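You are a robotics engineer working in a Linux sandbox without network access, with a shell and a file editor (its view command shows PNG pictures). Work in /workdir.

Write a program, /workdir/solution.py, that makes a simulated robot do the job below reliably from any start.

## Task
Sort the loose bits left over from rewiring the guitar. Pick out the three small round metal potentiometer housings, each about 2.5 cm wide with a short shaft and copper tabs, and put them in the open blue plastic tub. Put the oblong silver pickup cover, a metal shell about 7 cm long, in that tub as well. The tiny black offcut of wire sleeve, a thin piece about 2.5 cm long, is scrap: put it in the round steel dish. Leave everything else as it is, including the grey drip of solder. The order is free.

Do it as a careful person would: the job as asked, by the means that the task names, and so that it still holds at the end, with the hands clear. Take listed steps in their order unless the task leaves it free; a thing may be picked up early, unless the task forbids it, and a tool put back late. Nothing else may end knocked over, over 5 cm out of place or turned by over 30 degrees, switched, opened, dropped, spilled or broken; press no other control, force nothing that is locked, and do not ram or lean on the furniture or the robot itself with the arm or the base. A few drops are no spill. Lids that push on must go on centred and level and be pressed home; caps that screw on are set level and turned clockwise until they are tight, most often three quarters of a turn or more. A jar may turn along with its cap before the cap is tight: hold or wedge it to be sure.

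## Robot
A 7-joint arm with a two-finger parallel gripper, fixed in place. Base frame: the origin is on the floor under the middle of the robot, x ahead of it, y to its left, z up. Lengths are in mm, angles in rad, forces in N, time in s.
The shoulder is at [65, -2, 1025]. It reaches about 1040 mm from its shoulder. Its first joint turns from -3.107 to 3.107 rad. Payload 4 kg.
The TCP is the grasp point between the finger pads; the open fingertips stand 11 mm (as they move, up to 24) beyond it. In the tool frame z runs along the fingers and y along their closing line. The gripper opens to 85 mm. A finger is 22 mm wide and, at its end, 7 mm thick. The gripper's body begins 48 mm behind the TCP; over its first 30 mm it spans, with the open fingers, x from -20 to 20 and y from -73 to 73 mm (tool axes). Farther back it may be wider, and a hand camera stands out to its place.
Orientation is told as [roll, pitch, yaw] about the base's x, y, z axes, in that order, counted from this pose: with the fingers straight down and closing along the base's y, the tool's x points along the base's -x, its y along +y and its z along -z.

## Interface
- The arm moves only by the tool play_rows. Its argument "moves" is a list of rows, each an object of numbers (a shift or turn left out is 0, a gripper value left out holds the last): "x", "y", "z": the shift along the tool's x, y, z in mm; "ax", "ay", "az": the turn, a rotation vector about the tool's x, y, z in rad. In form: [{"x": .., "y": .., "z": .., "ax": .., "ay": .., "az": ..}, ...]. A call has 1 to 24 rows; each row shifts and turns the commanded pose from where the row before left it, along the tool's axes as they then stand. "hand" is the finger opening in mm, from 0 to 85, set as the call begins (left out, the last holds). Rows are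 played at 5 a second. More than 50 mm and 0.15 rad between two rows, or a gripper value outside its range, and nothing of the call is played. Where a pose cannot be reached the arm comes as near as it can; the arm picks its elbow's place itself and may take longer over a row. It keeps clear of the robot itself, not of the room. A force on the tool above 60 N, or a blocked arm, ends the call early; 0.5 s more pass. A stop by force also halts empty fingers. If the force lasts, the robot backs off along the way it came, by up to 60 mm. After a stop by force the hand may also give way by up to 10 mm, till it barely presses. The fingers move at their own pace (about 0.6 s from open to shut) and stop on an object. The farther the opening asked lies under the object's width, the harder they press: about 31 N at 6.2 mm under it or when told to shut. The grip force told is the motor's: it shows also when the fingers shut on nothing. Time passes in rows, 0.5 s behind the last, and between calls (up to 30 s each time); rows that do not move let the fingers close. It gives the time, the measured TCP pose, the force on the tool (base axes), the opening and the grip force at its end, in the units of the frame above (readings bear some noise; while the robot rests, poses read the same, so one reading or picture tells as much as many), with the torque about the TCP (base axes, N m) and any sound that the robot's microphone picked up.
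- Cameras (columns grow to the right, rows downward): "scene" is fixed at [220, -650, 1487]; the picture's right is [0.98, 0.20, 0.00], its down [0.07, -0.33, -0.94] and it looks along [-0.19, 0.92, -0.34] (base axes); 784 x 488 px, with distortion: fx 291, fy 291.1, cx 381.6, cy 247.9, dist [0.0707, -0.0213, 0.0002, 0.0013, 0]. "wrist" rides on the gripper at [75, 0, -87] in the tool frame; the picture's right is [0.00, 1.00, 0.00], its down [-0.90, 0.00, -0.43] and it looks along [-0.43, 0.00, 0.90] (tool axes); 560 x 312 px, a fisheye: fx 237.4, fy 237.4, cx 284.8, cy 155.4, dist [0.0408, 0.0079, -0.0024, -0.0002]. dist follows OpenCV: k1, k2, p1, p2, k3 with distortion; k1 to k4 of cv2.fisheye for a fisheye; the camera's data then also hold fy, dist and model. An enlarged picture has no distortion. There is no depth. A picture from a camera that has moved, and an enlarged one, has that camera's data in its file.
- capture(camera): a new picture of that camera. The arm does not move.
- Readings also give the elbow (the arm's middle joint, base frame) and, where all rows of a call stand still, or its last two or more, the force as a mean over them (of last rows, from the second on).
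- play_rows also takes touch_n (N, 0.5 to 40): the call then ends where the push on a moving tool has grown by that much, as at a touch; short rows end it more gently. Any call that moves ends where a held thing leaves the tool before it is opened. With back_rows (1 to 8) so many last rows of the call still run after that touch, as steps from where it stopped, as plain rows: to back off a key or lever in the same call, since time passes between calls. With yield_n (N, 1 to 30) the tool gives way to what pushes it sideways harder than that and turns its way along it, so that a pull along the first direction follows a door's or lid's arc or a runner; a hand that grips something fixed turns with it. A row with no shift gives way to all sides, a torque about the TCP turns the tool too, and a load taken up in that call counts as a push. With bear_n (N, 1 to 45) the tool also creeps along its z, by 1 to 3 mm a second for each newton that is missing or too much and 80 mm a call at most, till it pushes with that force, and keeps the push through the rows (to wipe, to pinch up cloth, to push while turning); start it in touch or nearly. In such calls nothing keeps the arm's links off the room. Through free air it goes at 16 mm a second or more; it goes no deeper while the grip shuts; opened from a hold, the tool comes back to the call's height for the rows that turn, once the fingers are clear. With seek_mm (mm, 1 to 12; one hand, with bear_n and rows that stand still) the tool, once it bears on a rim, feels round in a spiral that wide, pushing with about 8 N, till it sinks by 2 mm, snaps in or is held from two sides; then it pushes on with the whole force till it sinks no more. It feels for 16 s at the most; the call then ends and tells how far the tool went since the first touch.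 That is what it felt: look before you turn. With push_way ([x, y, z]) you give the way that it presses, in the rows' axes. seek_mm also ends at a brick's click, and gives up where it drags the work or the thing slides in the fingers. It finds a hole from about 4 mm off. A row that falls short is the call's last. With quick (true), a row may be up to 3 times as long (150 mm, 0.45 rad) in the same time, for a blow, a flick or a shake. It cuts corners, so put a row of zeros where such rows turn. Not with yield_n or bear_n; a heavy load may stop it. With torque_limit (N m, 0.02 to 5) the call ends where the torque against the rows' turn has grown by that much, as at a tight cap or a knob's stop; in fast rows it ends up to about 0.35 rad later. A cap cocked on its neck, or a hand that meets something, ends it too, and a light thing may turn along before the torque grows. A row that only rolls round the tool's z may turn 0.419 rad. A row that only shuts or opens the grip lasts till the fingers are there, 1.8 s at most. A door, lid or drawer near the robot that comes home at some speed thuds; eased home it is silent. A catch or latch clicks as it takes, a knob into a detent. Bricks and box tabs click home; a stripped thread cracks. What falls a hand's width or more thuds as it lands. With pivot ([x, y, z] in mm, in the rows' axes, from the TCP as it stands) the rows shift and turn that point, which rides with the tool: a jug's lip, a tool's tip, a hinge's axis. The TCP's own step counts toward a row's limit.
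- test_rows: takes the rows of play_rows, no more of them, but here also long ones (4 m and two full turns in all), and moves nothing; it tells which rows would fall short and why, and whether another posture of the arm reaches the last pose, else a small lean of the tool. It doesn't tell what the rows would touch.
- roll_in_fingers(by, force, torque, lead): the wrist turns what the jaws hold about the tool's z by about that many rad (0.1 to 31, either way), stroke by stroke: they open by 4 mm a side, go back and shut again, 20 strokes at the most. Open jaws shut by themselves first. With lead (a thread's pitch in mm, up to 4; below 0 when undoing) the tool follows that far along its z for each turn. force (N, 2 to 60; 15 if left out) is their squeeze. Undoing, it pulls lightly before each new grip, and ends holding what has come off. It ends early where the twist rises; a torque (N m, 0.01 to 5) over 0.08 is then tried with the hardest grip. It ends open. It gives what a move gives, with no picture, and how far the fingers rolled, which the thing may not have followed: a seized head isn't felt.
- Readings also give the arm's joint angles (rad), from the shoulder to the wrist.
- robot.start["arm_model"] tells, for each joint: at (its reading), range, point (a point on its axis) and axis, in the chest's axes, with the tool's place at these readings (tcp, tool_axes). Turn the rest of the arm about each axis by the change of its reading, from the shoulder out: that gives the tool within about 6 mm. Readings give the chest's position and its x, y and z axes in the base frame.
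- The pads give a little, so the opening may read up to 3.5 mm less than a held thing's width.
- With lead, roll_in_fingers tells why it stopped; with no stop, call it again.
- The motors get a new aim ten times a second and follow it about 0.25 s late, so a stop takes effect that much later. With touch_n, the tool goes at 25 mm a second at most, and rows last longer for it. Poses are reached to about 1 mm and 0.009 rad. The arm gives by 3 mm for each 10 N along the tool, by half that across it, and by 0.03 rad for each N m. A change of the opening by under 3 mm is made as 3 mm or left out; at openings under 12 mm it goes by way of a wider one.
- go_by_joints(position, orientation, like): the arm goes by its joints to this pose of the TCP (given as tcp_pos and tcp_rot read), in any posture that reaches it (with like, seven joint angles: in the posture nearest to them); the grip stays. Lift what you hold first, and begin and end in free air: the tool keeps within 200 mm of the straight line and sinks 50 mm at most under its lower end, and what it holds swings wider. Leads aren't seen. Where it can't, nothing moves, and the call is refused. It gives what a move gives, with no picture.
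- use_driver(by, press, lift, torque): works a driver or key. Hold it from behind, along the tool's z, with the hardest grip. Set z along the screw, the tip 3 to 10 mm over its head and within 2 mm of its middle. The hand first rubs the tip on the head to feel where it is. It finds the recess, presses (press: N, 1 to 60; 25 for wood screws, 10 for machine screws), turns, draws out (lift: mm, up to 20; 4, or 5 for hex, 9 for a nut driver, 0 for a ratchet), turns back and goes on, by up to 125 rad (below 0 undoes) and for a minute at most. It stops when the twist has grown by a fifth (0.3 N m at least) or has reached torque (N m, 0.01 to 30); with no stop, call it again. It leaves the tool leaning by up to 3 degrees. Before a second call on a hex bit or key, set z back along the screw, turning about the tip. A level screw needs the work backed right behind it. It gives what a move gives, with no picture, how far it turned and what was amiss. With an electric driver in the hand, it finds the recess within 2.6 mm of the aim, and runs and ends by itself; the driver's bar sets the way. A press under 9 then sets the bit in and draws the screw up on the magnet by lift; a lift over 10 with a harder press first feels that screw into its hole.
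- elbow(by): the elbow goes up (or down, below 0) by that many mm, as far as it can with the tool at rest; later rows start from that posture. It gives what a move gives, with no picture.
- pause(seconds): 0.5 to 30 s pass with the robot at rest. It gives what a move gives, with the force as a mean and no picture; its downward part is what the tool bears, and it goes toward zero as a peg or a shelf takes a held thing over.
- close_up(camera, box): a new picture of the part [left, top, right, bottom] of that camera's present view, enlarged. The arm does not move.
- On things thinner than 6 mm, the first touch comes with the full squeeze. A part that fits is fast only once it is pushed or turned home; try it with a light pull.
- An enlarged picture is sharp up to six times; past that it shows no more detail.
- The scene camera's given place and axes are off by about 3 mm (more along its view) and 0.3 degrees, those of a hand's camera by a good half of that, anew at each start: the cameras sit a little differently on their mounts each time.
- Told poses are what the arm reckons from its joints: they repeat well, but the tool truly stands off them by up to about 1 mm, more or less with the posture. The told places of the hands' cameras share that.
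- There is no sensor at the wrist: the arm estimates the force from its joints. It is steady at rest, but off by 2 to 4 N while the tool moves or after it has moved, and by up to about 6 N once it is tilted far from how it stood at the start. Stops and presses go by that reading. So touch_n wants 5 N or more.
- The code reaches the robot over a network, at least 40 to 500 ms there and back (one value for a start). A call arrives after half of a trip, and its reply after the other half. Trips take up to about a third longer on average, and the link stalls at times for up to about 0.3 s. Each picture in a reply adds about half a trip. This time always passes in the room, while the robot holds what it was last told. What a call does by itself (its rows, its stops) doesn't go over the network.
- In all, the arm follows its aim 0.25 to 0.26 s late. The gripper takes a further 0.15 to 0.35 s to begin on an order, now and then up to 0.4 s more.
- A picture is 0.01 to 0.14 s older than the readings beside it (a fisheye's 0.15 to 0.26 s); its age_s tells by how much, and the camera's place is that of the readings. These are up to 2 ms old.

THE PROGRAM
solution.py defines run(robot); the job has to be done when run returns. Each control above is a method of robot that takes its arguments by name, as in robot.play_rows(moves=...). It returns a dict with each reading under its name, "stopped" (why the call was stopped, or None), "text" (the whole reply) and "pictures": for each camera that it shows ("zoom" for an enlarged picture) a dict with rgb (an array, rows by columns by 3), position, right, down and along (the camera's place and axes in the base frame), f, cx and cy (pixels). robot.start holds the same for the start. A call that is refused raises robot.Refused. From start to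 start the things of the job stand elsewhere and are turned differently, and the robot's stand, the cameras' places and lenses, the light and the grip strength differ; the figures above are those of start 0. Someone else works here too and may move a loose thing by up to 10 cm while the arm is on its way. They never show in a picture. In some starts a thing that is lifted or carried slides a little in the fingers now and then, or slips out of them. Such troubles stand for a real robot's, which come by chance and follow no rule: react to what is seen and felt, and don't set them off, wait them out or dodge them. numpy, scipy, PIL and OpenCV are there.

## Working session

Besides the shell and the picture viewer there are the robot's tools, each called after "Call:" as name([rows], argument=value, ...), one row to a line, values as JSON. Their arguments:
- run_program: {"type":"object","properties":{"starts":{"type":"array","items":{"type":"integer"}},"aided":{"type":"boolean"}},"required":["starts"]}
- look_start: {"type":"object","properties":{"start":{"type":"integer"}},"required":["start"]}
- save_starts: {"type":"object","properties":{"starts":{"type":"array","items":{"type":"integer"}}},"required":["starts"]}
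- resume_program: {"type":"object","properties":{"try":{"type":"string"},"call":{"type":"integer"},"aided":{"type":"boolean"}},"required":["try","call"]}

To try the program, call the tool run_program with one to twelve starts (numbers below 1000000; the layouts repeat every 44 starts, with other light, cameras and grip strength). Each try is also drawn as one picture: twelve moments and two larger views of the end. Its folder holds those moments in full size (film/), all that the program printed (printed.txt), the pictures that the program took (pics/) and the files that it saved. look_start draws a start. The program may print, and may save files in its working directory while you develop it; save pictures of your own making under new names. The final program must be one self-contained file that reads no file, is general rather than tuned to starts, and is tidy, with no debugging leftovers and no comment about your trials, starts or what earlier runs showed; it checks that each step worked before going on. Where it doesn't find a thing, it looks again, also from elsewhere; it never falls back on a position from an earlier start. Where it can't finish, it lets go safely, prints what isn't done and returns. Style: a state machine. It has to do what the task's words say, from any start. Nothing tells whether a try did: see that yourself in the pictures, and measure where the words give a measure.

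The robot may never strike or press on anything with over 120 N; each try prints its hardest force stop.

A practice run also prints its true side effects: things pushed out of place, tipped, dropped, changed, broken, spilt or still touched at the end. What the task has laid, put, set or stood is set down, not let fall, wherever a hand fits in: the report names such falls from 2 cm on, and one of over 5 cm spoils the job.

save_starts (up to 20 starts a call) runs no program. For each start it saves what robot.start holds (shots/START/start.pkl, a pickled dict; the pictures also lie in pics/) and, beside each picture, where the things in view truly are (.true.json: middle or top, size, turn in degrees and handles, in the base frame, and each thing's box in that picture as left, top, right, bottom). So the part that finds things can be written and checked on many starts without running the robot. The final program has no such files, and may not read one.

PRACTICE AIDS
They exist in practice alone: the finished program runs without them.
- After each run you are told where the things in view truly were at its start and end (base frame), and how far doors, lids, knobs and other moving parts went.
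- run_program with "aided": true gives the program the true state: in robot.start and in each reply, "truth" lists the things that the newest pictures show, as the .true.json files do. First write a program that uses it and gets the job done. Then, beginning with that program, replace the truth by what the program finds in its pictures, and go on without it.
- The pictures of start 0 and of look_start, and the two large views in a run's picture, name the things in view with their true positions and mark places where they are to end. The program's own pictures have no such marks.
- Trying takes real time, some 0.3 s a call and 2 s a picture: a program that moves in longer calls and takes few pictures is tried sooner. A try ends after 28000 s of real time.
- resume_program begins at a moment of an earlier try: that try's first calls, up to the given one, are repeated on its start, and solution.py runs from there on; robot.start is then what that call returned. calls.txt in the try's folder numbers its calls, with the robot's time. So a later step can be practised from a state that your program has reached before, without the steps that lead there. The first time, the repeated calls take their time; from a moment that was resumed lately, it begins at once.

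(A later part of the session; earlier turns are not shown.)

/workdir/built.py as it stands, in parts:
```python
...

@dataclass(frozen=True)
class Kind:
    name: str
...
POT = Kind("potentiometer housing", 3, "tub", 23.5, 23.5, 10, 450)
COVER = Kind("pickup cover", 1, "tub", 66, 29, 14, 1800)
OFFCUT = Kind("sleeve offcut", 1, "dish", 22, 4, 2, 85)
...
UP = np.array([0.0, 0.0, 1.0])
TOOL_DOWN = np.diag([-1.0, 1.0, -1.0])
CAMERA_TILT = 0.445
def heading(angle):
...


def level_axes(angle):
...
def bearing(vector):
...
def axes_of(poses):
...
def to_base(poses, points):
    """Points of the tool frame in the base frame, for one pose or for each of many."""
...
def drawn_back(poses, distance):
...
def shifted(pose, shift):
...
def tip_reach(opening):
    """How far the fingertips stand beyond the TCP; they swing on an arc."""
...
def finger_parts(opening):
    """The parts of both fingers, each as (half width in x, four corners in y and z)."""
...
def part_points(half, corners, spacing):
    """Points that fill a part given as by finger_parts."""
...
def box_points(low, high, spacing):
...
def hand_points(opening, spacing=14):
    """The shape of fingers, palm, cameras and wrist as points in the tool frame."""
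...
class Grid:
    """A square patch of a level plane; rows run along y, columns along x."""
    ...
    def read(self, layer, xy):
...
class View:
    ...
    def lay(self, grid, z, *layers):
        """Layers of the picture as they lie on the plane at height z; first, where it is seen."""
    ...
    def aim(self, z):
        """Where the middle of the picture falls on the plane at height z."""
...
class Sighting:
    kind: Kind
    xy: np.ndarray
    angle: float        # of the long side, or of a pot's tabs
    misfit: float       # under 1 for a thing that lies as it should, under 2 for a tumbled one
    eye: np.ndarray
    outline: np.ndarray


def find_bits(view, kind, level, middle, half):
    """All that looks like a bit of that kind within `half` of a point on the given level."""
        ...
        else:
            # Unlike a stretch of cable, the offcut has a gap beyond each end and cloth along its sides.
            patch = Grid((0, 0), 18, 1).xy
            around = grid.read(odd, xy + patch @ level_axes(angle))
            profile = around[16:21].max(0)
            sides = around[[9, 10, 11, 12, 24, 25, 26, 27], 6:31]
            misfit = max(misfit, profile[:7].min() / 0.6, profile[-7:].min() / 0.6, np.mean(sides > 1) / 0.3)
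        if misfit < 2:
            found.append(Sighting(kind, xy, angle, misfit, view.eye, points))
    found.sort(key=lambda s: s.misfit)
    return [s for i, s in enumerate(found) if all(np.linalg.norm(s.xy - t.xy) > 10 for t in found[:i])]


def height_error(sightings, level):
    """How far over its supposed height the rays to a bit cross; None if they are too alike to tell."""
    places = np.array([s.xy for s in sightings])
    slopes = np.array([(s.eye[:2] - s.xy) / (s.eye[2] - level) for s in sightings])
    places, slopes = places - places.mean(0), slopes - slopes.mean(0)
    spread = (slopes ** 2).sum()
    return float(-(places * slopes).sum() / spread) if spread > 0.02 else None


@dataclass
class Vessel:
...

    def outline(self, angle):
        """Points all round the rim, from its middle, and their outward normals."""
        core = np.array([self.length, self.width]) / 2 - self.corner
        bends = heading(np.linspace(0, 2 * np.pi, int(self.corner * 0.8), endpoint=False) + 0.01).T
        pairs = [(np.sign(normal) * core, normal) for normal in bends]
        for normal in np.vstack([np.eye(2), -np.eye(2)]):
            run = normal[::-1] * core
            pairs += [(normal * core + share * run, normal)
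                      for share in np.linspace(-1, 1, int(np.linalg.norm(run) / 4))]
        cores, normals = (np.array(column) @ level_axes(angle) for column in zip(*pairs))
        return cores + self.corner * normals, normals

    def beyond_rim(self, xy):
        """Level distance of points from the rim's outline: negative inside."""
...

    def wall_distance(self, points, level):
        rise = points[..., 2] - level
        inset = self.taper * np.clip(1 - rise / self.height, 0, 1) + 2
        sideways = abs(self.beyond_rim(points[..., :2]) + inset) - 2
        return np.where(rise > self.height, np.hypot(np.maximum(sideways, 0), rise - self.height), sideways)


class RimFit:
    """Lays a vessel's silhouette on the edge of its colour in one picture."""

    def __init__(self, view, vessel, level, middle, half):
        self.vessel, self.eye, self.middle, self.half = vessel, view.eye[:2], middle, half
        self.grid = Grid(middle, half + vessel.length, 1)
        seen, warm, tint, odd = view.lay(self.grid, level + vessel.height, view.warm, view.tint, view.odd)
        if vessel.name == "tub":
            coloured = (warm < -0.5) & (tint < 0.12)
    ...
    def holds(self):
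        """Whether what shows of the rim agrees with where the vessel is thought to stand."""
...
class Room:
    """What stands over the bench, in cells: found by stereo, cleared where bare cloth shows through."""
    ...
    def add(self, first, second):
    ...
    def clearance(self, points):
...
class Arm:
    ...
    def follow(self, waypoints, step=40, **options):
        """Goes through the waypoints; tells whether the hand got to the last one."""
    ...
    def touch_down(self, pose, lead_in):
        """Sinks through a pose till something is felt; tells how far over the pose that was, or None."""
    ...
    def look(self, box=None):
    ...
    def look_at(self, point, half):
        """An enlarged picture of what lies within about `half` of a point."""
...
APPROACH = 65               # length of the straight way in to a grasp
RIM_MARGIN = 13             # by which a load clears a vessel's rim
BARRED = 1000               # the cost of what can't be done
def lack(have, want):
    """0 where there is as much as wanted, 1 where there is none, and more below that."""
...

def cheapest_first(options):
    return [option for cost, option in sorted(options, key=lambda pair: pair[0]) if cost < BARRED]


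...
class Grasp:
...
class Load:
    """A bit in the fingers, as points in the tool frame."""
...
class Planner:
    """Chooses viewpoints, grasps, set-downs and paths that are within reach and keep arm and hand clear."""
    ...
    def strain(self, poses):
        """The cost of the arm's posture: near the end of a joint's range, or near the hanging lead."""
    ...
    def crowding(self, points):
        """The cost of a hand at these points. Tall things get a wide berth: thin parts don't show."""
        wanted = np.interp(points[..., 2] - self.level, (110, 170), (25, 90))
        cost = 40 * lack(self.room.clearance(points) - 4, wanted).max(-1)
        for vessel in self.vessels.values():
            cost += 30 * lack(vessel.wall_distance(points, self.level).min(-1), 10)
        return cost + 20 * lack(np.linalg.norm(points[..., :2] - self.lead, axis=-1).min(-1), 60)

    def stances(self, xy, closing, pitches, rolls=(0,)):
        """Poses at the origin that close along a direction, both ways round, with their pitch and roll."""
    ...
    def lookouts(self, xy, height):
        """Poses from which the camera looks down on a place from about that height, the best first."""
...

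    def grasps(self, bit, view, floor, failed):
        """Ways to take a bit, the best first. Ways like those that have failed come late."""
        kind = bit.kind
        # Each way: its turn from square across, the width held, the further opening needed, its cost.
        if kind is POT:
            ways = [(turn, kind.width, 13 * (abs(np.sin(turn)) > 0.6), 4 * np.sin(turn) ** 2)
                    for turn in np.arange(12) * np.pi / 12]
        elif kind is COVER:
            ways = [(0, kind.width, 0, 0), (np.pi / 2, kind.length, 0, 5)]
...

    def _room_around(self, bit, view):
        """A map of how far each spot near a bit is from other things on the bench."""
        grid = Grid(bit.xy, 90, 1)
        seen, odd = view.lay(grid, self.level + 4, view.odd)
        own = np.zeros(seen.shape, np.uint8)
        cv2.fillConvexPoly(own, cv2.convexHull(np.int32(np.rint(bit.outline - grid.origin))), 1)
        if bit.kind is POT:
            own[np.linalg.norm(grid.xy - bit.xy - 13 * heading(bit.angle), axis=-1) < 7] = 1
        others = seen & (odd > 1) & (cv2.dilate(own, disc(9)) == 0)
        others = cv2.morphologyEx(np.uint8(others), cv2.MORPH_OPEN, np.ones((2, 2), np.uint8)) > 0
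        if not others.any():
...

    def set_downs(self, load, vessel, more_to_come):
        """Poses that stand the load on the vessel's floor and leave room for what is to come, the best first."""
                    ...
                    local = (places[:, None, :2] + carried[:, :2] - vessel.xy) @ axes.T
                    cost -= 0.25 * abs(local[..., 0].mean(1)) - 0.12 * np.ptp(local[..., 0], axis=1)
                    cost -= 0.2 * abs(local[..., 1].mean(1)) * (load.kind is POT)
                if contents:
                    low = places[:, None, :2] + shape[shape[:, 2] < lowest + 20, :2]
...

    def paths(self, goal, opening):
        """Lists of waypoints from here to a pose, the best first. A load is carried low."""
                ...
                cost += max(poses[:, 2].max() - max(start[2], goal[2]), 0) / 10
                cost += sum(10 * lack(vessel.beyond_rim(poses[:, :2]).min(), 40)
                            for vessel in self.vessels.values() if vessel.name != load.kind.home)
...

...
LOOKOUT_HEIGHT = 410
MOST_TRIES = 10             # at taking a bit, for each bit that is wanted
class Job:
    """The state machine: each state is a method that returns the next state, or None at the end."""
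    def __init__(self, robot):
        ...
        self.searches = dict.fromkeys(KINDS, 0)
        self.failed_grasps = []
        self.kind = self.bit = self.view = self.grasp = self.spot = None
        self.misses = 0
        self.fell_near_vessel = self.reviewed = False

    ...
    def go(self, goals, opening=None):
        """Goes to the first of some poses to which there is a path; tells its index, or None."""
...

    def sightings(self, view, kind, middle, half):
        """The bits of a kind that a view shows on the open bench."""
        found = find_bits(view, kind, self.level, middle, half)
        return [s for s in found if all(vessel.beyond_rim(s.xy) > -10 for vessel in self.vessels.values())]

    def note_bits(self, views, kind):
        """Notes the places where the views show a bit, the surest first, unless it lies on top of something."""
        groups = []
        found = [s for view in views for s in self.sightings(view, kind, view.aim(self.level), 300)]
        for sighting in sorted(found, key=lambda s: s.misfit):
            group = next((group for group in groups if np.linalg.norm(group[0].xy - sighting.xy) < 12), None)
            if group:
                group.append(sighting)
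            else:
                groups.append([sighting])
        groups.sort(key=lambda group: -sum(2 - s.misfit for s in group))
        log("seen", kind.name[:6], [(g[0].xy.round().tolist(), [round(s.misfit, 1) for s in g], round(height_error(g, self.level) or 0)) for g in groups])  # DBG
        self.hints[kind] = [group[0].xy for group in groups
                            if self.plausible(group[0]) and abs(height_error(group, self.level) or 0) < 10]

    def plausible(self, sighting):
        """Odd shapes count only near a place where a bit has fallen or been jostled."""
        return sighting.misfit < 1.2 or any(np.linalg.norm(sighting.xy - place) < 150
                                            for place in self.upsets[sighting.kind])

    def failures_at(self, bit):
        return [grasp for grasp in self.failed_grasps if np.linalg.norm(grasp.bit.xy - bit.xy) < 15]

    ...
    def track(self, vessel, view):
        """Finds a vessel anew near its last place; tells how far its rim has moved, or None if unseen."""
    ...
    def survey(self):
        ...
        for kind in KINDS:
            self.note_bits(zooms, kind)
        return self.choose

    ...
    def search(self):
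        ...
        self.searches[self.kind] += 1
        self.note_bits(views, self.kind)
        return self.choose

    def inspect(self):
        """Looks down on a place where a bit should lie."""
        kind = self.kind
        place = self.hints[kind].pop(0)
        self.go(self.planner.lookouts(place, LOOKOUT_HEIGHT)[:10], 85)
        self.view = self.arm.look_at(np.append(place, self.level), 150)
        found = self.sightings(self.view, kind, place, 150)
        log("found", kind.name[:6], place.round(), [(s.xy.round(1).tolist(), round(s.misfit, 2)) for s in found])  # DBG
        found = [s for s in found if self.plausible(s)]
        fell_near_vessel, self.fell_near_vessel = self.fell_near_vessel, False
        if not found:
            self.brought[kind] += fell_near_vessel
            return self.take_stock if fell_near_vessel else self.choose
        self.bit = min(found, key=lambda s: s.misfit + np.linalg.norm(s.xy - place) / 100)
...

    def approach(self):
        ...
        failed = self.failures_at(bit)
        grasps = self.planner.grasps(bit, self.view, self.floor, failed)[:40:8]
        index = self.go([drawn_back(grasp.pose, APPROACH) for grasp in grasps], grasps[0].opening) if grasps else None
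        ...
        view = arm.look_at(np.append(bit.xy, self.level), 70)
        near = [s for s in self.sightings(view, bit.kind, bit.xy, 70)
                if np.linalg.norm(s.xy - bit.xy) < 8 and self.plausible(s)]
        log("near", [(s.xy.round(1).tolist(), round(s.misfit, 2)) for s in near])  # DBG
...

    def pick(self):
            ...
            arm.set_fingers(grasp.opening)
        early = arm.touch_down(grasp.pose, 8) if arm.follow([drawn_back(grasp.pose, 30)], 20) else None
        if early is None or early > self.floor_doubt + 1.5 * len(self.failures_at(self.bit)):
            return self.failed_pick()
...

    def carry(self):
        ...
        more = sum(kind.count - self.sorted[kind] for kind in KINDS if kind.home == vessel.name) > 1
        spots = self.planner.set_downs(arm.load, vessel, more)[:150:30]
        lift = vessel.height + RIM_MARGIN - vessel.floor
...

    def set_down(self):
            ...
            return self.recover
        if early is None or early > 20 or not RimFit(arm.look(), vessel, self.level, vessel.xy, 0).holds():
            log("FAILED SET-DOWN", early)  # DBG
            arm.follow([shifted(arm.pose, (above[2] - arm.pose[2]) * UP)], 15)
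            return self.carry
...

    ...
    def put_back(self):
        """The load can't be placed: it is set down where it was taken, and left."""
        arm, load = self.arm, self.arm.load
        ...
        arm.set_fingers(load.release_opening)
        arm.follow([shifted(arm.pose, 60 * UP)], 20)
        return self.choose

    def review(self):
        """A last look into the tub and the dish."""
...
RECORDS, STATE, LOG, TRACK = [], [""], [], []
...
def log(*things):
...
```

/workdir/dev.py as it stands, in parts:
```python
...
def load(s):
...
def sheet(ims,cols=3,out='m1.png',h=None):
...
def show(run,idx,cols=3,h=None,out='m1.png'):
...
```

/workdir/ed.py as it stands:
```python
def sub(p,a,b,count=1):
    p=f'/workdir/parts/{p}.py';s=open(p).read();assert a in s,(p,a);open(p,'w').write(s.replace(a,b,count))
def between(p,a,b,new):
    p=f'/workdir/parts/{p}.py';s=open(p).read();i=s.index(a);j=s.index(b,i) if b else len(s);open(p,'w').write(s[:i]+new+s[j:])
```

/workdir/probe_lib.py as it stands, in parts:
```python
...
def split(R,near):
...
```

```bash
cd /workdir && python3 -c "
from dev import *
show('011_start46',[31,37,46,47,48,49],3,360)
" && python3 -c "
from dev import *
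show('011_start12',[45,46,47,48,60,61],3,360,'m2.png')
"; grep -vE '^elbow|^path' runs/011_start45/log.txt | grep -B8 -A12 FAILED | cut -c1-200; grep -vE '^elbow|^path' runs/011_start15/log.txt | grep -B8 -A8 -E 'SLIP|FAILED' | cut -c1-200
```

```text
found potent [663. 134.] [([654.6, 257.2], 0.15), ([662.2, 130.5], 0.22)]
== approach 116.0 25
grasp cost 0.3
grasp [662.2 130.5] [660.44 130.53 784.09  -3.16   0.12  -0.  ] 0.125 36.5
near [([664.2, 133.0], 0.18)]
== pick 126.2 26
touch [-0.14 -0.23 -0.09 -0.01 -0.   -0.  ] [-0.8, 1.2, -0.3] stopped in row 10: the force on the tool changed b
shut 0.0 25.9 [-0.5, 0.6, -1.4] [-0.   0.2  1.   0.  -0.   0. ]
FAILED PICK
== choose 139.1 26
== inspect 139.1 26
found potent [664. 133.] [([686.1, 84.1], 0.07), ([656.0, 260.0], 0.18)]
== approach 143.0 27
grasp cost 0.3
grasp [686.1  84.1] [684.48  83.57 784.09  -2.85   0.12   0.04] 0.125 36.5
near [([685.9, 83.6], 0.05)]
== pick 147.2 28
touch [ 0.18  0.33 -0.29  0.   -0.   -0.  ] [0.1, 1.1, 0.1] stopped in row 10: the force on the tool changed b
shut 24.1 35.0 [0.4, 1.1, 0.3] [ 0.1  0.   1.8  0.   0.  -0. ]
== carry 157.7 28
set-down cost -7.4
== pick 75.8 20
touch [ 0.56 -1.05 -2.04 -0.    0.    0.  ] [-1.2, 0.4, 0.5] stopped in row 12: the force on the tool changed b
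shut 28.8 28.5 [-0.2, -0.4, -1.1] [-0.1  0.  -0.3  0.  -0.  -0. ]
== carry 87.0 20
set-down cost -1.6
STOP stopped in row 5: the held thing left the tool; the commande [622.9  246.5  835.5   -4.26   0.05  -0.1 ] [ 68.4  -78.57  -4.55  -0.2   -0.01  -0.02] [-1.3, -0.5, -0.4] [0.031, 1.25, -1.295, 1.091
== carry 90.6 20
== recover 90.6 20
SLIP [622.9 246.5 835.5  -4.3   0.   -0.1]
== inspect 90.6 20
found pickup [623. 246.] [([647.2, 213.2], 0.12)]
== approach 96.7 21
grasp cost 0.3
grasp [647.2 213.2] [646.56 214.78 783.3   -4.35   0.04  -0.12] 0.125 42
near [([648.4, 214.3], 0.03)]
== pick 103.4 22
touch [ 0.37 -0.45  0.1  -0.   -0.    0.01] [-1.3, -1.3, 3.1] stopped in row 9: the force on the tool changed by
--
contents [([-28.0, 1.0], 1852), ([28.0, 22.0], 497), ([44.0, -9.0], 499)] [1, 2, 0]
== choose 254.3 38
== inspect 254.3 38
found potent [536. 273.] [([536.5, 271.7], 0.1)]
== approach 260.0 39
grasp cost 0.3
grasp [536.5 271.7] [534.76 271.36 784.51  -2.97   0.12   0.02] 0.125 36.5
near []
FAILED LOOK
== choose 268.9 40
== inspect 268.9 40
found potent [536. 272.] [([519.3, 210.2], 0.12)]
== approach 272.8 41
grasp cost 0.3
grasp [519.3 210.2] [517.57 210.07 784.51  -3.09   0.12   0.01] 0.125 36.5
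near [([519.3, 210.7], 0.2)]
== pick 277.0 42
```

View /workdir/m1.png

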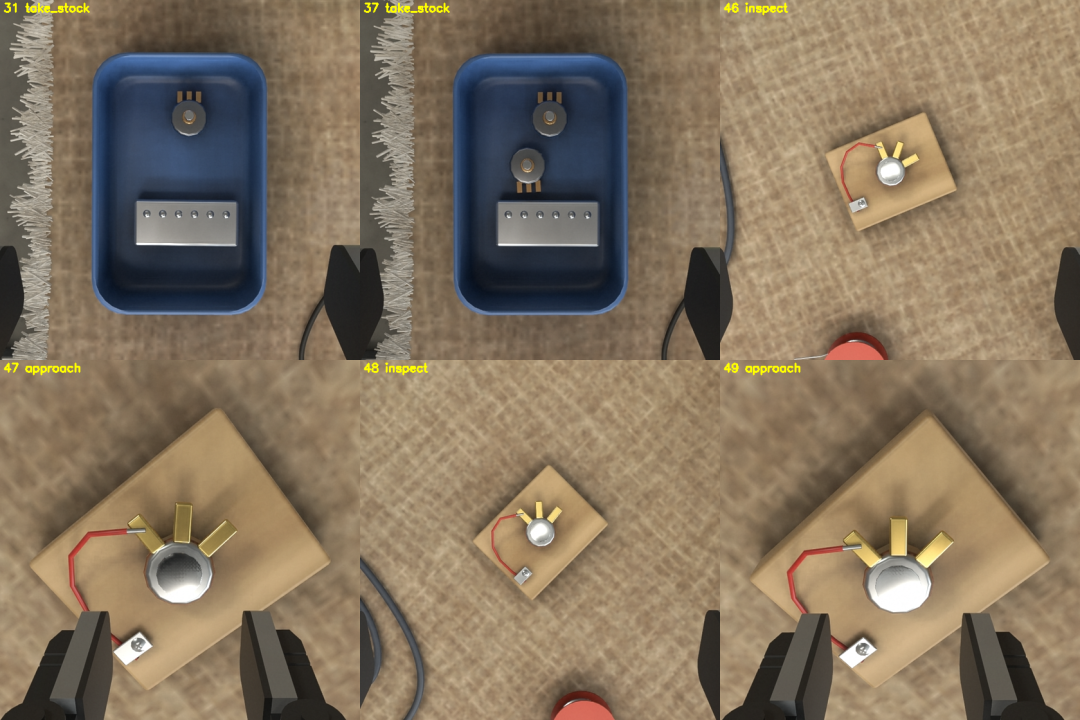

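View /workdir/m2.png

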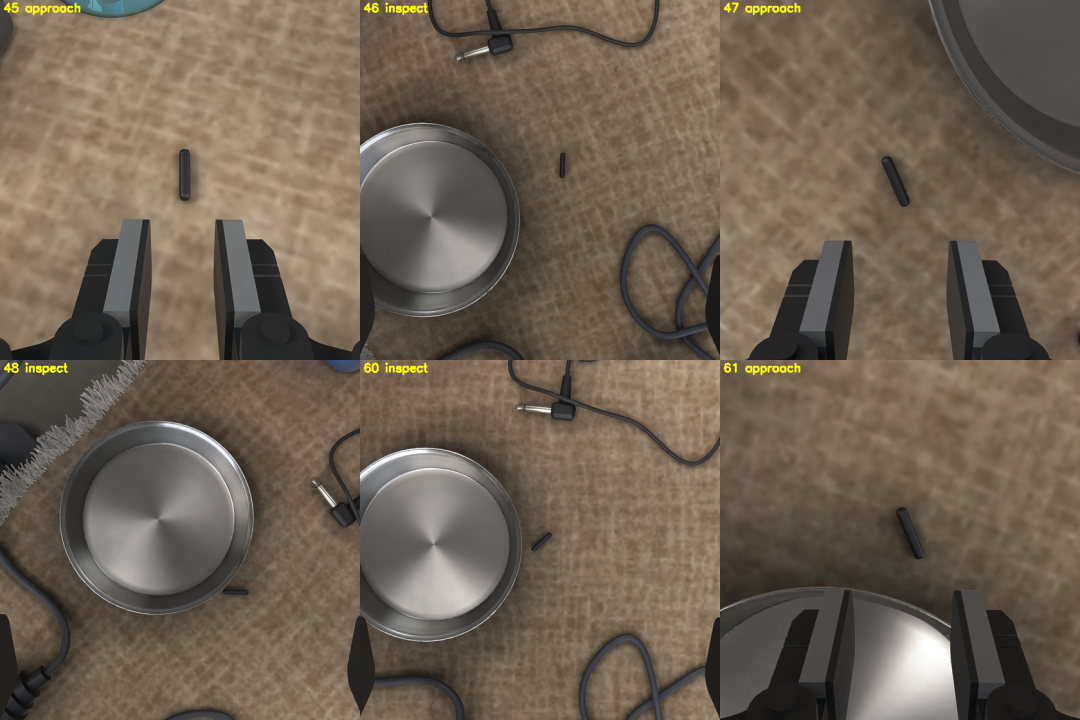

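```bash
cd /workdir && cat > e1.py <<'EOF'
from ed import *
# sightings keep their view
sub('30_find','''    eye: np.ndarray
    outline: np.ndarray''','''    view: View
    outline: np.ndarray''')
sub('30_find','Sighting(kind, xy, angle, misfit, view.eye, points)','Sighting(kind, xy, angle, misfit, view, points)')
between('30_find','def height_error','@dataclass\nclass Vessel','''def height_error(sightings, level):
    """How far over its supposed height the rays to a bit cross; 0 if they are too alike to tell."""
    places = np.array([s.xy for s in sightings])
    slopes = np.array([(s.view.eye[:2] - s.xy) / (s.view.eye[2] - level) for s in sightings])
    places, slopes = places - places.mean(0), slopes - slopes.mean(0)
    spread = (slopes ** 2).sum()
    return float(-(places * slopes).sum() / spread) if spread > 0.012 else 0.0


''')
between('30_find','    def wall_distance','class RimFit','''    def clearance(self, points, level, hollow=False):
        """The distance of points from the vessel as a solid block, or else from its wall."""
        rise = points[..., 2] - level
        sideways = self.beyond_rim(points[..., :2]) + self.taper * np.clip(1 - rise / self.height, 0, 1)
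        if hollow:
            sideways = abs(sideways + 2) - 2
        over = rise - self.height
        return np.where(over > 0, np.hypot(np.maximum(sideways, 0), over), np.maximum(sideways, over))


''')
sub('50_plan','''            cost += 30 * lack(vessel.wall_distance(points, self.level).min(-1), 10)
''','''            clearance = vessel.clearance(points, self.level).min(-1)
            cost += 30 * lack(clearance, 10) + 100 * lack(clearance, 3)
''')
sub('50_plan','vessel.wall_distance(points, self.level).min(-1)','vessel.clearance(points, self.level, hollow=True).min(-1)')
between('50_plan','    def grasps','    def _room_around','''    def grasps(self, bit, floor, failed):
        """Ways to take a bit, the best first. Ways like those that have failed come late."""
        kind = bit.kind
        grid, room_around = self._room_around(bit)
        pitches, rolls = np.arange(-3, 8) * 0.125, (0, -0.08, 0.08) if kind is COVER else (0,)
        options = []
        for off_centre, way, spare in product((0, 0.5, -0.5, 1, -1), WAYS[kind], (13, 8)):
            closing, opening = bit.angle + np.pi / 2 + way.turn, way.width + way.further + spare
            least = (way.cost + 5 * off_centre ** 2 + 0.4 * (13 - spare)
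                     + sum(8 * np.cos(closing - other.pose[3] - np.pi / 2) ** 2 for other in failed))
            if options and least > min(cost for cost, _ in options) + 1:
                continue
            poses, pitch, roll = map(np.array, zip(*self.stances(bit.xy, closing, pitches, rolls)))
            contact, span = self._contact(poses, kind, opening)
            poses[:, :3] = np.array([*bit.xy, floor]) - contact
            poses[:, :2] += np.outer(off_centre * np.minimum(0.3 * (span + way.face), 12), heading(closing + np.pi / 2))
            swept = to_base(poses, np.vstack([part_points(*part, 4) for gap in (opening, way.width)
                                              for part in finger_parts(gap)[:4]]))
            around = np.where(swept[..., 2] < floor + 22, grid.read(room_around, swept[..., :2]), 99).min(-1)
            way_in = np.vstack([hand_points(opening) - back * UP for back in (0, 7, 35, APPROACH)])
            cost = (least + 8 * pitch ** 2 + 300 * roll ** 2 + 8 * np.maximum(abs(CAMERA_TILT - pitch) - 0.3, 0)
                    + 30 * lack(around, 7) + self.crowding(to_base(poses, way_in))
                    + self.strain(poses) + self.strain(drawn_back(poses, APPROACH)))
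            options += [(c, Grasp(bit, p, t, way.width, opening)) for c, p, t in zip(cost, poses, pitch)]
        log("grasp cost", round(min(c for c, _ in options), 1), len(options))  # DBG
        return cheapest_first(options, 200)

    @staticmethod
    def _contact(poses, kind, opening):
        """The part of the pads that meets the bit: its middle from the TCP, at the height of the
        fingers' lowest corner, and its length."""
        tip = tip_reach(opening)
        origin = np.hstack([np.zeros((len(poses), 3)), poses[:, 3:]])
        points = box_points((-11, 0, tip - 20), (11, 0, tip), 1)
        pad = to_base(origin, points)
        meets = pad[..., 2] < pad[..., 2].min(1, keepdims=True) + max(kind.top - 2, 3)
        contact = (pad * meets[..., None]).sum(1) / meets.sum(1, keepdims=True)
        half = opening / 2 + 7
        contact[:, 2] = to_base(origin, box_points((-11, -half, tip), (11, half, tip), 200))[..., 2].min(1)
        return contact, np.array([np.ptp(points[part, 0]) for part in meets])

''')
sub('50_plan','def _room_around(self, bit, view):','def _room_around(self, bit):')
sub('50_plan','seen, odd = view.lay(grid, self.level + 4, view.odd)','seen, odd = bit.view.lay(grid, self.level + 4, bit.view.odd)')
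between('50_plan','def cheapest_first','@dataclass\nclass Grasp','''def cheapest_first(options, limit=BARRED):
    return [option for cost, option in sorted(options, key=lambda pair: pair[0]) if cost < limit]


@dataclass(frozen=True)
class Way:
    """A way to lay the fingers on a bit."""
    turn: float         # of the closing line, from square across the bit
    width: float        # that is held
    face: float         # length of the flat side that a pad meets
    further: float      # opening that is needed beyond the width
    cost: float


WAYS = {
    POT: [Way(turn, POT.width, 0, 13 * (np.sin(turn) > 0.6), 4 * np.sin(turn) ** 2)
          for turn in np.arange(12) * np.pi / 12],
    COVER: [Way(0, COVER.width, COVER.length, 0, 0), Way(np.pi / 2, COVER.length, COVER.width, 0, 5)],
    OFFCUT: [Way(turn, OFFCUT.width, OFFCUT.length, OFFCUT.length * abs(turn), 15 * turn ** 2)
             for turn in (0, -0.2, 0.2, -0.4, 0.4)] + [Way(np.pi / 2, OFFCUT.length, 0, 0, 5)],
}
# Places in the tub, along and across from its middle, that leave room for the last bit.
SLOTS = {COVER: (32, 0), POT: (38, 22)}


''')
sub('50_plan','def set_downs(self, load, vessel, more_to_come):','def set_downs(self, load, vessel, more_to_come, blocked):')
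sub('50_plan','''                    cost -= 0.25 * abs(local[..., 0].mean(1)) - 0.12 * np.ptp(local[..., 0], axis=1)
                    cost -= 0.2 * abs(local[..., 1].mean(1)) * (load.kind is POT)
''','''                    cost += 0.6 * np.linalg.norm(abs(local.mean(1)) - SLOTS[load.kind], axis=1)
                    cost += 0.2 * np.ptp(local[..., 0], axis=1)
                for pose in blocked:
                    cost += 40 * lack(np.linalg.norm(places[:, :2] - pose[:2], axis=1), 30)
''')
sub('50_plan','10 * lack(vessel.beyond_rim(poses[:, :2]).min(), 40)','20 * lack(vessel.beyond_rim(poses[:, :2]).min(), 50)')

between('60_job','    def sightings','    def failures_at','''    def sightings(self, view, kind, middle, half):
        """The bits of a kind that a view shows outside the vessels.

        Odd shapes count only near a place where a bit has fallen or been jostled.
        """
        return [s for s in find_bits(view, kind, self.level, middle, half)
                if all(vessel.beyond_rim(s.xy) > -10 for vessel in self.vessels.values())
                and (s.misfit < 1.2 or any(np.linalg.norm(s.xy - place) < 150 for place in self.upsets[kind]))]

    def loose_bits(self, views, kind, middle=None):
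        """The bits that the views show lying on the bench itself, the surest first."""
        found, groups = [], []
        for view in views:
            found += self.sightings(view, kind, *((view.aim(self.level), 300) if middle is None else (middle, 150)))
        for sighting in sorted(found, key=lambda s: s.misfit):
            group = next((group for group in groups if np.linalg.norm(group[0].xy - sighting.xy) < 12), None)
            if group:
                group.append(sighting)
            else:
                groups.append([sighting])
        groups.sort(key=lambda group: -sum(2 - s.misfit for s in group))
        log("seen", kind.name[:6], [(g[0].xy.round(1).tolist(), [round(s.misfit, 1) for s in g], round(height_error(g, self.level))) for g in groups])  # DBG
        return [group[0] for group in groups
                if height_error(group, self.level) < 11 and len(self.failures_at(group[0])) < 6]

''')
sub('60_job','            self.note_bits(zooms, kind)','            self.hints[kind] = [bit.xy for bit in self.loose_bits(zooms, kind)]')
sub('60_job','        self.note_bits(views, self.kind)','        self.hints[self.kind] = [bit.xy for bit in self.loose_bits(views, self.kind)]')
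between('60_job','    def inspect','        fell_near_vessel, self.fell','''    def inspect(self):
        """Looks down, from two places, on where a bit should lie."""
        arm, kind = self.arm, self.kind
        place = self.hints[kind].pop(0)
        self.go(self.planner.lookouts(place, LOOKOUT_HEIGHT)[:10], 85)
        views = [arm.look_at(np.append(place, self.level), 150)]
        self.go(self.planner.side_steps(place))
        views.append(arm.look_at(np.append(place, self.level), 150))
        for vessel in self.vessels.values():
            if vessel.beyond_rim(place) < 50:
                self.track(vessel, arm.look())
        found = self.loose_bits(views, kind, place)
''')
sub('60_job','self.planner.grasps(bit, self.view, self.floor, failed)','self.planner.grasps(bit, self.floor, failed)')
sub('60_job','self.kind = self.bit = self.view = self.grasp','self.kind = self.bit = self.grasp')
sub('60_job','''        near = [s for s in self.sightings(view, bit.kind, bit.xy, 70)
                if np.linalg.norm(s.xy - bit.xy) < 8 and self.plausible(s)]''','''        near = [s for s in self.sightings(view, bit.kind, bit.xy, 70) if np.linalg.norm(s.xy - bit.xy) < 8]''')
sub('60_job','''        early = arm.touch_down(grasp.pose, 8) if arm.follow([drawn_back(grasp.pose, 30)], 20) else None
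''','''        clear = arm.follow([drawn_back(grasp.pose, 20)], 20, touch_n=10)
        early = arm.touch_down(grasp.pose, 8) if clear else None
''')
sub('60_job','''        self.misses = 0
        raised''','''        self.misses, self.blocked_spots = 0, []
        raised''')
sub('60_job','''        self.failed_grasps = []
''','''        self.failed_grasps, self.blocked_spots = [], []
''')
sub('60_job','self.planner.set_downs(arm.load, vessel, more)','self.planner.set_downs(arm.load, vessel, more, self.blocked_spots)')
sub('60_job','''        if early is None or early > 20 or not RimFit(arm.look(), vessel, self.level, vessel.xy, 0).holds():
            log("FAILED SET-DOWN", early)  # DBG
''','''        allowed = 16 if len(self.blocked_spots) < 2 else 26     # in a full vessel, on top of the rest
        if early is None or early > allowed or not RimFit(arm.look(), vessel, self.level, vessel.xy, 0).holds():
            log("FAILED SET-DOWN", early)  # DBG
            self.blocked_spots.append(self.spot)
''')
sub('60_job','''        arm.follow([shifted(arm.pose, 60 * UP)], 20)
        return self.choose''','''        arm.follow([shifted(arm.pose, 60 * UP)], 20)
        self.hints[load.kind].append(load.taken_at[:2])
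        self.tries[load.kind] += MOST_TRIES // 2
        return self.choose''')
sub('60_job','it is set down where it was taken, and left.','it is set down where it was taken, for another try later.')
sub('50_plan','    def grasps(self','''    def side_steps(self, xy):
        """Poses a step aside for a second look at a place, the best first: away from a vessel beside it."""
        now, options = self.arm.pose, []
        for angle in np.arange(8) * np.pi / 4:
            step = SIDE_STEP * heading(angle)
            pose = shifted(now, (*step, 0))
            screened = sum(lack(vessel.beyond_rim(xy + step), 120) for vessel in self.vessels.values())
            aside = np.linalg.norm(to_base(pose, self.arm.eye[None])[0, :2] - xy) / 100
            options.append((self.strain(pose) + self.crowding(to_base(pose, hand_points(85, 25))) + 3 * screened + aside,
                            pose))
        return cheapest_first(options)

    def grasps(self''')
sub('50_plan','RIM_MARGIN = 13 ','SIDE_STEP = 80              # between two looks at a bit\nRIM_MARGIN = 13 ')
EOF
python3 e1.py && python3 -c "import dev" && cat t9.py | head -50
```

```text
from dev import *
import time
np.set_printoptions(suppress=True,linewidth=200,precision=2)
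class R: start=pickle.load(open('shots/0/start.pkl','rb'))
def put(arm,pose):
    arm.yaw=pose[3];arm.readings=dict(arm.readings,tcp_pos=pose[:3],tcp_rot=Rotation.from_matrix(axes_of(pose)@TOOL_DOWN).as_euler('xyz'))
for run,dish in (('008_start44',(400,250)),('008_start47',(350,350))):
    r=recs(run);vs=[view_of(x) for x in r[:18]];j=Job(R);j.level=j.floor=760;arm=j.arm
    j.vessels['tub'].xy=np.add(dish,(-20.,270));j.vessels['tub'].angle=np.pi/2;j.vessels['dish'].xy=np.array(dish,float)
    room=Room(760)
    for i in range(0,18,3): room.add(vs[i],vs[i+1])
    room.settle(j.vessels.values());P=j.planner=Planner(arm,room,j.vessels);lead=np.add(dish,(-155,5))
    def clear(p):
        e,w,b,ro=arm.posture(p);L=np.concatenate([np.linspace(a,b_,30) for a,b_ in pairwise([arm.shoulder,e,w,p[:3]])])
        return f"lead{np.linalg.norm(L[:,:2]-lead,axis=1).min():.0f} bend{b:.2f} roll{ro:.2f} st{np.linalg.norm(w-arm.shoulder):.0f}"
    for *xy,f in SURVEY+SEARCH: print(xy,clear(arm.camera_down(xy,f)),round(P.strain(arm.camera_down(xy,f))),end=' | ')
    print();put(arm,arm.HOME);more=4
    for k in KINDS:
        j.note_bits(vs[2::3],k)
        for xy in j.hints[k][:k.count]:
            b,v=min(((s,v) for v in vs[2::3] for s in find_bits(v,k,760,xy,60) if np.linalg.norm(s.xy-xy)<12),key=lambda a:a[0].misfit)
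            t0=time.time();arm.load=None;lo=P.lookouts(xy,410)[0];put(arm,lo);g=P.grasps(b,v,760,[])[0];t1=time.time()
            arm.load=L=Load(g,g.pose,760);ve=j.vessels[k.home];more-=1;put(arm,drawn_back(g.pose,45))
            sp=P.set_downs(L,ve,more>0)[0];t2=time.time()
            pa=P.paths(shifted(sp,54*UP),g.width)[0];t3=time.time()
            pts=(to_base(sp,L.points)[:,:2]-ve.xy)@level_axes(ve.angle).T;ve.contents.append(np.vstack([pts*f+pts.mean(0)*(1-f) for f in (1,.7,.4)]));put(arm,shifted(sp,70*UP));l2=P.lookouts(ve.xy,300)[0];put(arm,l2)
            print(k.name[:6],xy.round(),'look',lo,'\n   grasp',g.pose,g.opening,clear(g.pose),'\n   ->',pts.mean(0).round(),np.ptp(pts,axis=0).round(),sp[3:],clear(sp),[p[:3].round() for p in pa[:-1]],np.diff([t0,t1,t2,t3]).round(1),'\n   stock',l2,clear(l2))
```

```bash
cd /workdir && cat > t11.py <<'EOF'
from dev import *
import time,sys
np.set_printoptions(suppress=True,linewidth=200,precision=2)
class R: start=pickle.load(open('shots/0/start.pkl','rb'))
def put(arm,pose):
    arm.yaw=pose[3];arm.readings=dict(arm.readings,tcp_pos=pose[:3],tcp_rot=Rotation.from_matrix(axes_of(pose)@TOOL_DOWN).as_euler('xyz'))
def setup(dish):
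    j=Job(R);j.level=j.floor=760
    j.vessels['tub'].xy=np.add(dish,(-20.,270));j.vessels['tub'].angle=np.pi/2;j.vessels['dish'].xy=np.array(dish,float)
    j.planner=Planner(j.arm,Room(760),j.vessels)
    j.planner._room_around=lambda bit:(Grid(bit.xy,90,1),np.full((181,181),99.))
    return j
if __name__=='__main__':
  rng=np.random.default_rng(0);ims=[]
  for dish in product((350,400),(250,300,350)):
   for rep in range(2):
    j=setup(dish);P=j.planner;arm=j.arm;ve=j.vessels['tub'];im=np.full((320,220,3),255,np.uint8)
    px=lambda p:tuple(np.int32(np.array([110+2*p[1],160-2*p[0]])))
    for p in ve.outline(0)[0]: cv2.circle(im,px(p),1,(255,0,0),-1)
    for n,k in enumerate((COVER,POT,POT,POT)):
        b=Sighting(k,np.array([650.,200]),rng.uniform(-3,3),0,None,None);put(arm,arm.HOME);arm.load=None
        gs=P.grasps(b,760,[]);g=gs[rng.integers(0,min(len(gs),30))] if rep else gs[0]
        arm.load=L=Load(g,g.pose,g.width,760);put(arm,drawn_back(g.pose,45))
        sp=P.set_downs(L,ve,n<3,[])[0]
        pts=(to_base(sp,L.points)[:,:2]-ve.xy)@level_axes(ve.angle).T
        hull=cv2.convexHull(np.float32(pts));G=Grid((0,0),80,1).xy.reshape(-1,2)
        ve.contents.append(np.array([q for q in G if cv2.pointPolygonTest(hull,tuple(map(float,q)),False)>=0]))
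        cv2.polylines(im,[np.array([px(p) for p in hull[:,0]])],True,(0,0,0))
        h=to_base(sp,hand_points(L.release_opening,4));h=h[h[:,2]<790]
        for p in (h[:,:2]-ve.xy)@level_axes(ve.angle).T: cv2.circle(im,px(p),0,[(0,0,255),(0,160,0),(255,0,255),(0,160,255)][n])
        cv2.putText(im,LOG[-1].split()[-1]+' %.1f %.1f'%(g.pitch,np.linalg.norm(sp[4:])),(5,12+12*n),0,0.35,(0,0,0))
    ims.append(im)
  sheet(ims,6,'m1.png',320)
EOF
time python3 t11.py
```

```text
real	1m39.516s
user	1m39.347s
sys	0m0.348s
```

View /workdir/m1.png

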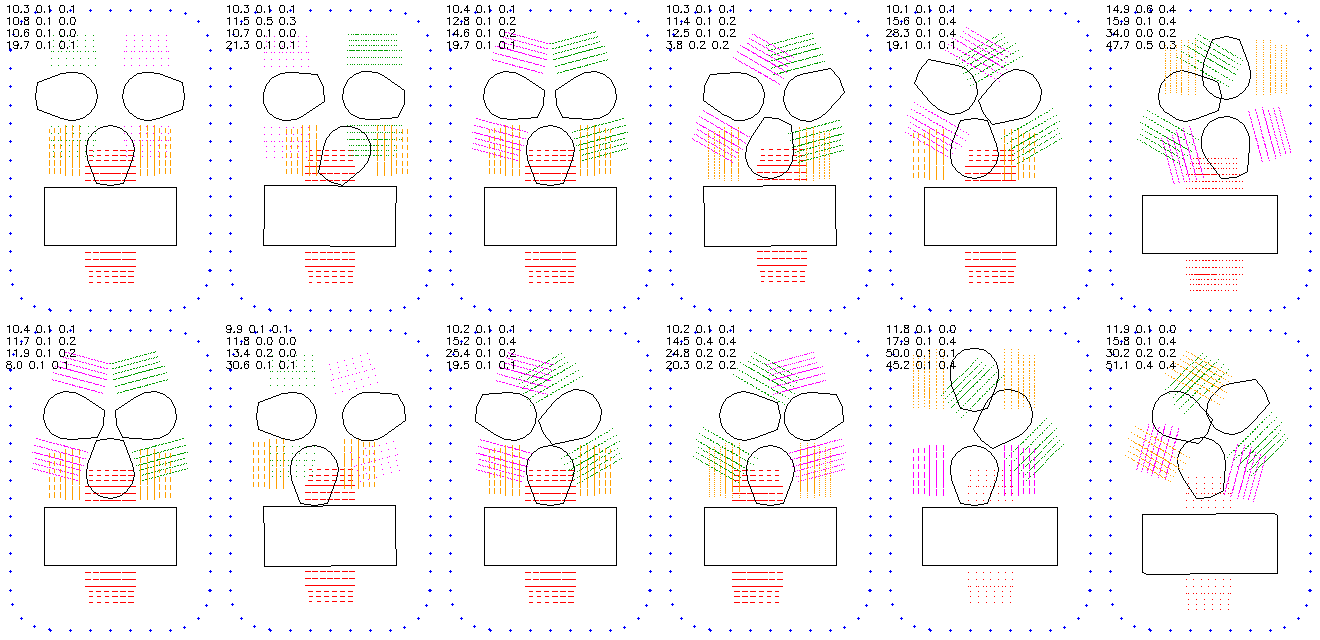

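```bash
cd /workdir && cat > e2.py <<'EOF'
from ed import *
between('50_plan','    def set_downs','    def paths','''    def set_downs(self, load, vessel, more_to_come, blocked):
        """Poses that stand the load on the vessel's floor and leave room for what is to come, the best first."""
        axes = level_axes(vessel.angle)
        spots = Grid((0, 0), 54, 3).xy.reshape(-1, 2)
        if more_to_come:
            spot_cost = 0.7 * np.linalg.norm(abs(spots) - SLOTS[load.kind], axis=1)
        else:
            spot_cost = np.zeros(len(spots))
        spots = spots @ axes + vessel.xy
        for pose in blocked:
            spot_cost += 40 * lack(np.linalg.norm(spots - pose[:2], axis=1), 30)
        grid, room_around = vessel.room_inside()
        inside = vessel.beyond_rim(spots) < -load.kind.width / 2 - 8
        spot_cost += 60 * lack(grid.read(room_around, spots), min(load.kind.width / 2, 12)) + BARRED * ~inside
        hand = hand_points(load.release_opening, 11)
        hand = np.vstack([hand[hand[:, 2] > -130], load.points])
        floor, now = self.level + vessel.floor, self.arm.pose
        pitches = sorted({load.pitch, load.pitch - 0.25 * np.sign(load.pitch), 0, 0.25})
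        options, best = [], BARRED / 2
        for closing in vessel.angle + np.arange(12) * np.pi / 12:
            for stance, pitch, roll in self.stances(vessel.xy, closing, pitches, (0, -0.18, 0.18)):
                shape, carried = to_base(stance, hand), to_base(stance, load.points)
                lowest = shape[:, 2].min()
                cost = (spot_cost + 0.6 * load.kind.length * (pitch - load.pitch) ** 2 + 50 * roll ** 2
                        + 0.3 * abs(stance[3] - now[3]) + 4 * max(abs(CAMERA_TILT - pitch) - 0.45, 0)
                        + 0.2 * more_to_come * np.ptp(carried[:, :2] @ axes[0]))
                worth = cost < best + 3
                if not worth.any():
                    continue
                places = np.column_stack([spots, np.full(len(spots), floor)])[worth] - [*carried.mean(0)[:2], lowest]
                poses = np.hstack([places, np.tile(stance[3:], (len(places), 1))])
                # A knuckle that comes down on the rim only ends the descent a little early.
                points = places[:, None] + shape[shape[:, 2] < lowest + vessel.height + 10] + 3 * UP
                walls = vessel.clearance(points, self.level, hollow=True).min(-1)
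                gaps = grid.read(room_around, places[:, None, :2] + shape[shape[:, 2] < lowest + 20, :2])
                cost = (cost[worth] + 30 * lack(walls, 6.5) + 2 * lack(walls, 50) + BARRED * (walls < 2)
                        + 20 * lack(gaps.min(-1), 6) + 100 * (gaps < 2).mean(-1)
                        + self.strain(poses) + self.strain(shifted(poses, vessel.height * UP)))
                best = min(best, cost.min())
                options += zip(cost, poses)
        log("set-down cost", round(best, 1))  # DBG
        return cheapest_first(options)

''')
sub('50_plan','SLOTS = {COVER: (32, 0), POT: (38, 22)}','SLOTS = {COVER: (38, 0), POT: (44, 22)}')
sub('30_find','''    def outline(self, angle):''','''    def room_inside(self):
        """A map of how far each spot is from the contents."""
        grid = Grid(self.xy, self.length, 1)
        if not self.contents:
            return grid, np.full(grid.xy.shape[:2], 99.0)
        contents = cKDTree(np.vstack(self.contents) @ level_axes(self.angle) + self.xy)
        return grid, np.minimum(contents.query(grid.xy, distance_upper_bound=20)[0], 99)

    def outline(self, angle):''')
EOF
python3 e2.py && time python3 t11.py
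```

```text
real	1m13.959s
user	1m13.685s
sys	0m0.435s
```

View /workdir/m1.png

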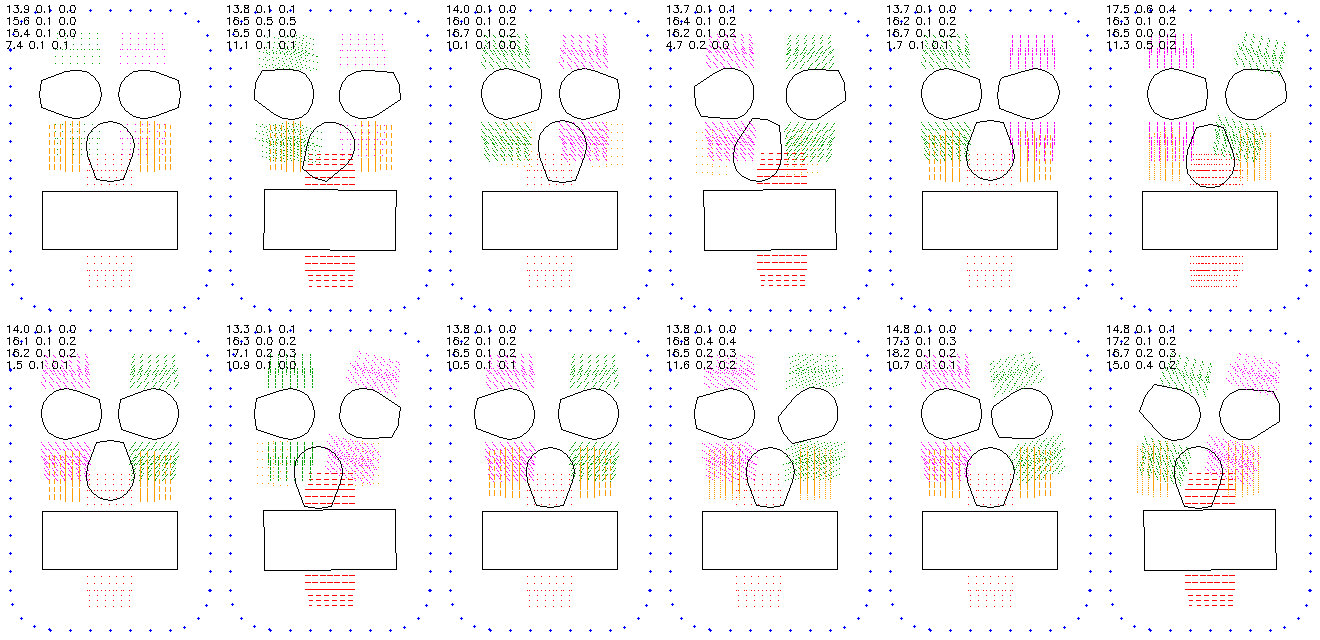

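```bash
cd /workdir && cat > t12.py <<'EOF'
from t11 import *
rng=np.random.default_rng(1)
for k,name,offs in ((OFFCUT,'dish',(0,8,15,25)),(POT,'tub',(11,18)),(COVER,'tub',(14,24)),(POT,'dish',(3,12))):
  for off in offs:
    out=[]
    for rep in range(7):
        j=setup((350,rng.choice([250,300,350])));P=j.planner;arm=j.arm;ve=j.vessels[name];put(arm,arm.HOME)
        pts,nor=ve.outline(ve.angle);ok=np.flatnonzero((nor@heading(-0.5))>0.4);i=rng.choice(ok)
        ang=rng.uniform(-3,3) if k is not COVER else bearing(nor[i])+np.pi/2+rng.uniform(-1,1)*(off-14)/40
        b=Sighting(k,ve.xy+pts[i]+off*nor[i],ang,0,None,None)
        t0=time.time();gs=P.grasps(b,760,[]);t=time.time()-t0
        if not gs: out.append(f'none({LOG[-1].split()[2]})');continue
        g=gs[0];c=ve.clearance(to_base(g.pose,np.vstack([hand_points(g.opening,4)-bk*UP for bk in range(0,65,5)])),760).min()
        out.append(f'{LOG[-1].split()[2]}/c{c:.0f}/p{g.pitch:.1f}/w{g.width:.0f}/{t:.0f}s')
    print(k.name[:6],name,off,*out)
EOF
time python3 t12.py
```

```text
sleeve dish 0 78.1/c1/p0.4/w4/1s 151.7/c-1/p0.1/w4/1s none(911.0) 16.3/c4/p0.4/w4/1s none(392.4) none(260.6) 15.8/c4/p0.4/w4/1s
sleeve dish 8 20.1/c4/p0.5/w4/1s 12.9/c7/p0.5/w4/1s 33.3/c2/p0.4/w22/1s 10.1/c8/p0.5/w4/1s 25.6/c4/p0.8/w4/1s 17.7/c5/p0.4/w22/1s 3.7/c8/p0.4/w4/1s
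sleeve dish 15 4.3/c9/p0.5/w4/1s 15.5/c5/p0.5/w22/1s 3.8/c8/p0.4/w4/1s 1.9/c9/p0.4/w4/0s 1.8/c10/p0.4/w4/0s 6.7/c9/p0.4/w22/1s 1.7/c10/p0.4/w4/0s
sleeve dish 25 1.1/c10/p0.4/w4/0s 1.1/c11/p0.4/w4/0s 1.1/c10/p0.4/w4/0s 5.3/c11/p0.1/w22/1s 1.7/c10/p0.4/w4/0s 5.5/c11/p0.2/w22/1s 0.7/c10/p0.2/w4/0s
potent tub 11 16.9/c5/p0.2/w24/3s 108.0/c0/p0.1/w24/3s 9.6/c9/p0.2/w24/2s none(709.1) 12.7/c7/p0.2/w24/3s 190.9/c-1/p0.1/w24/3s none(272.5)
potent tub 18 0.8/c12/p0.2/w24/0s 3.2/c9/p0.2/w24/1s 27.2/c5/p0.0/w24/2s 14.6/c6/p0.1/w24/2s 19.1/c4/p0.0/w24/2s 6.4/c9/p0.2/w24/2s 58.6/c2/p0.0/w24/2s
pickup tub 14 12.4/c12/p0.1/w66/1s 12.4/c12/p0.1/w66/1s 6.8/c11/p0.2/w66/1s 6.8/c10/p0.2/w66/1s 6.8/c10/p0.2/w66/1s 6.8/c10/p0.2/w66/1s 5.3/c20/p0.1/w66/1s
pickup tub 24 5.5/c11/p0.2/w66/1s 8.5/c13/p0.1/w66/1s 7.2/c10/p0.1/w66/1s 5.5/c11/p0.2/w66/1s 73.0/c3/p0.1/w66/1s 5.3/c14/p0.1/w66/1s 5.3/c18/p0.1/w66/1s
potent dish 3 7.9/c9/p0.4/w24/2s 8.8/c7/p0.4/w24/2s 7.8/c7/p0.4/w24/2s 7.4/c9/p0.4/w24/2s 6.5/c9/p0.4/w24/2s 6.7/c9/p0.4/w24/2s 7.2/c6/p0.4/w24/2s
potent dish 12 4.2/c10/p0.4/w24/1s 6.0/c9/p0.4/w24/2s 3.1/c9/p0.4/w24/1s 4.9/c11/p0.4/w24/1s 4.1/c12/p0.4/w24/1s 1.4/c10/p0.4/w24/1s 2.5/c9/p0.4/w24/1s
real	1m30.388s
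user	1m35.981s
sys	0m1.207s
```

```bash
cd /workdir && python3 -c "import dev" && cp built.py solution.py && cat > chk.sh <<'EOF'
#!/bin/bash
# usage: chk.sh RUN
for d in /workdir/runs/$1_start*; do echo "== $(basename $d) grasp: $(grep 'grasp cost' $d/log.txt | awk '{printf "%s ",$3}') down: $(grep -A2 '== set_down' $d/log.txt | grep '^touch' | tr -d '[]' | awk '{printf "%s ",$4}')"; grep -E 'STOP|FAILED|SLIP|NO PATH|== search|== put_back' $d/log.txt | cut -c1-${2:-170}; grep contents $d/log.txt | tail -2 | head -1; done
EOF
chmod +x chk.sh
```

```text
(no output)
```

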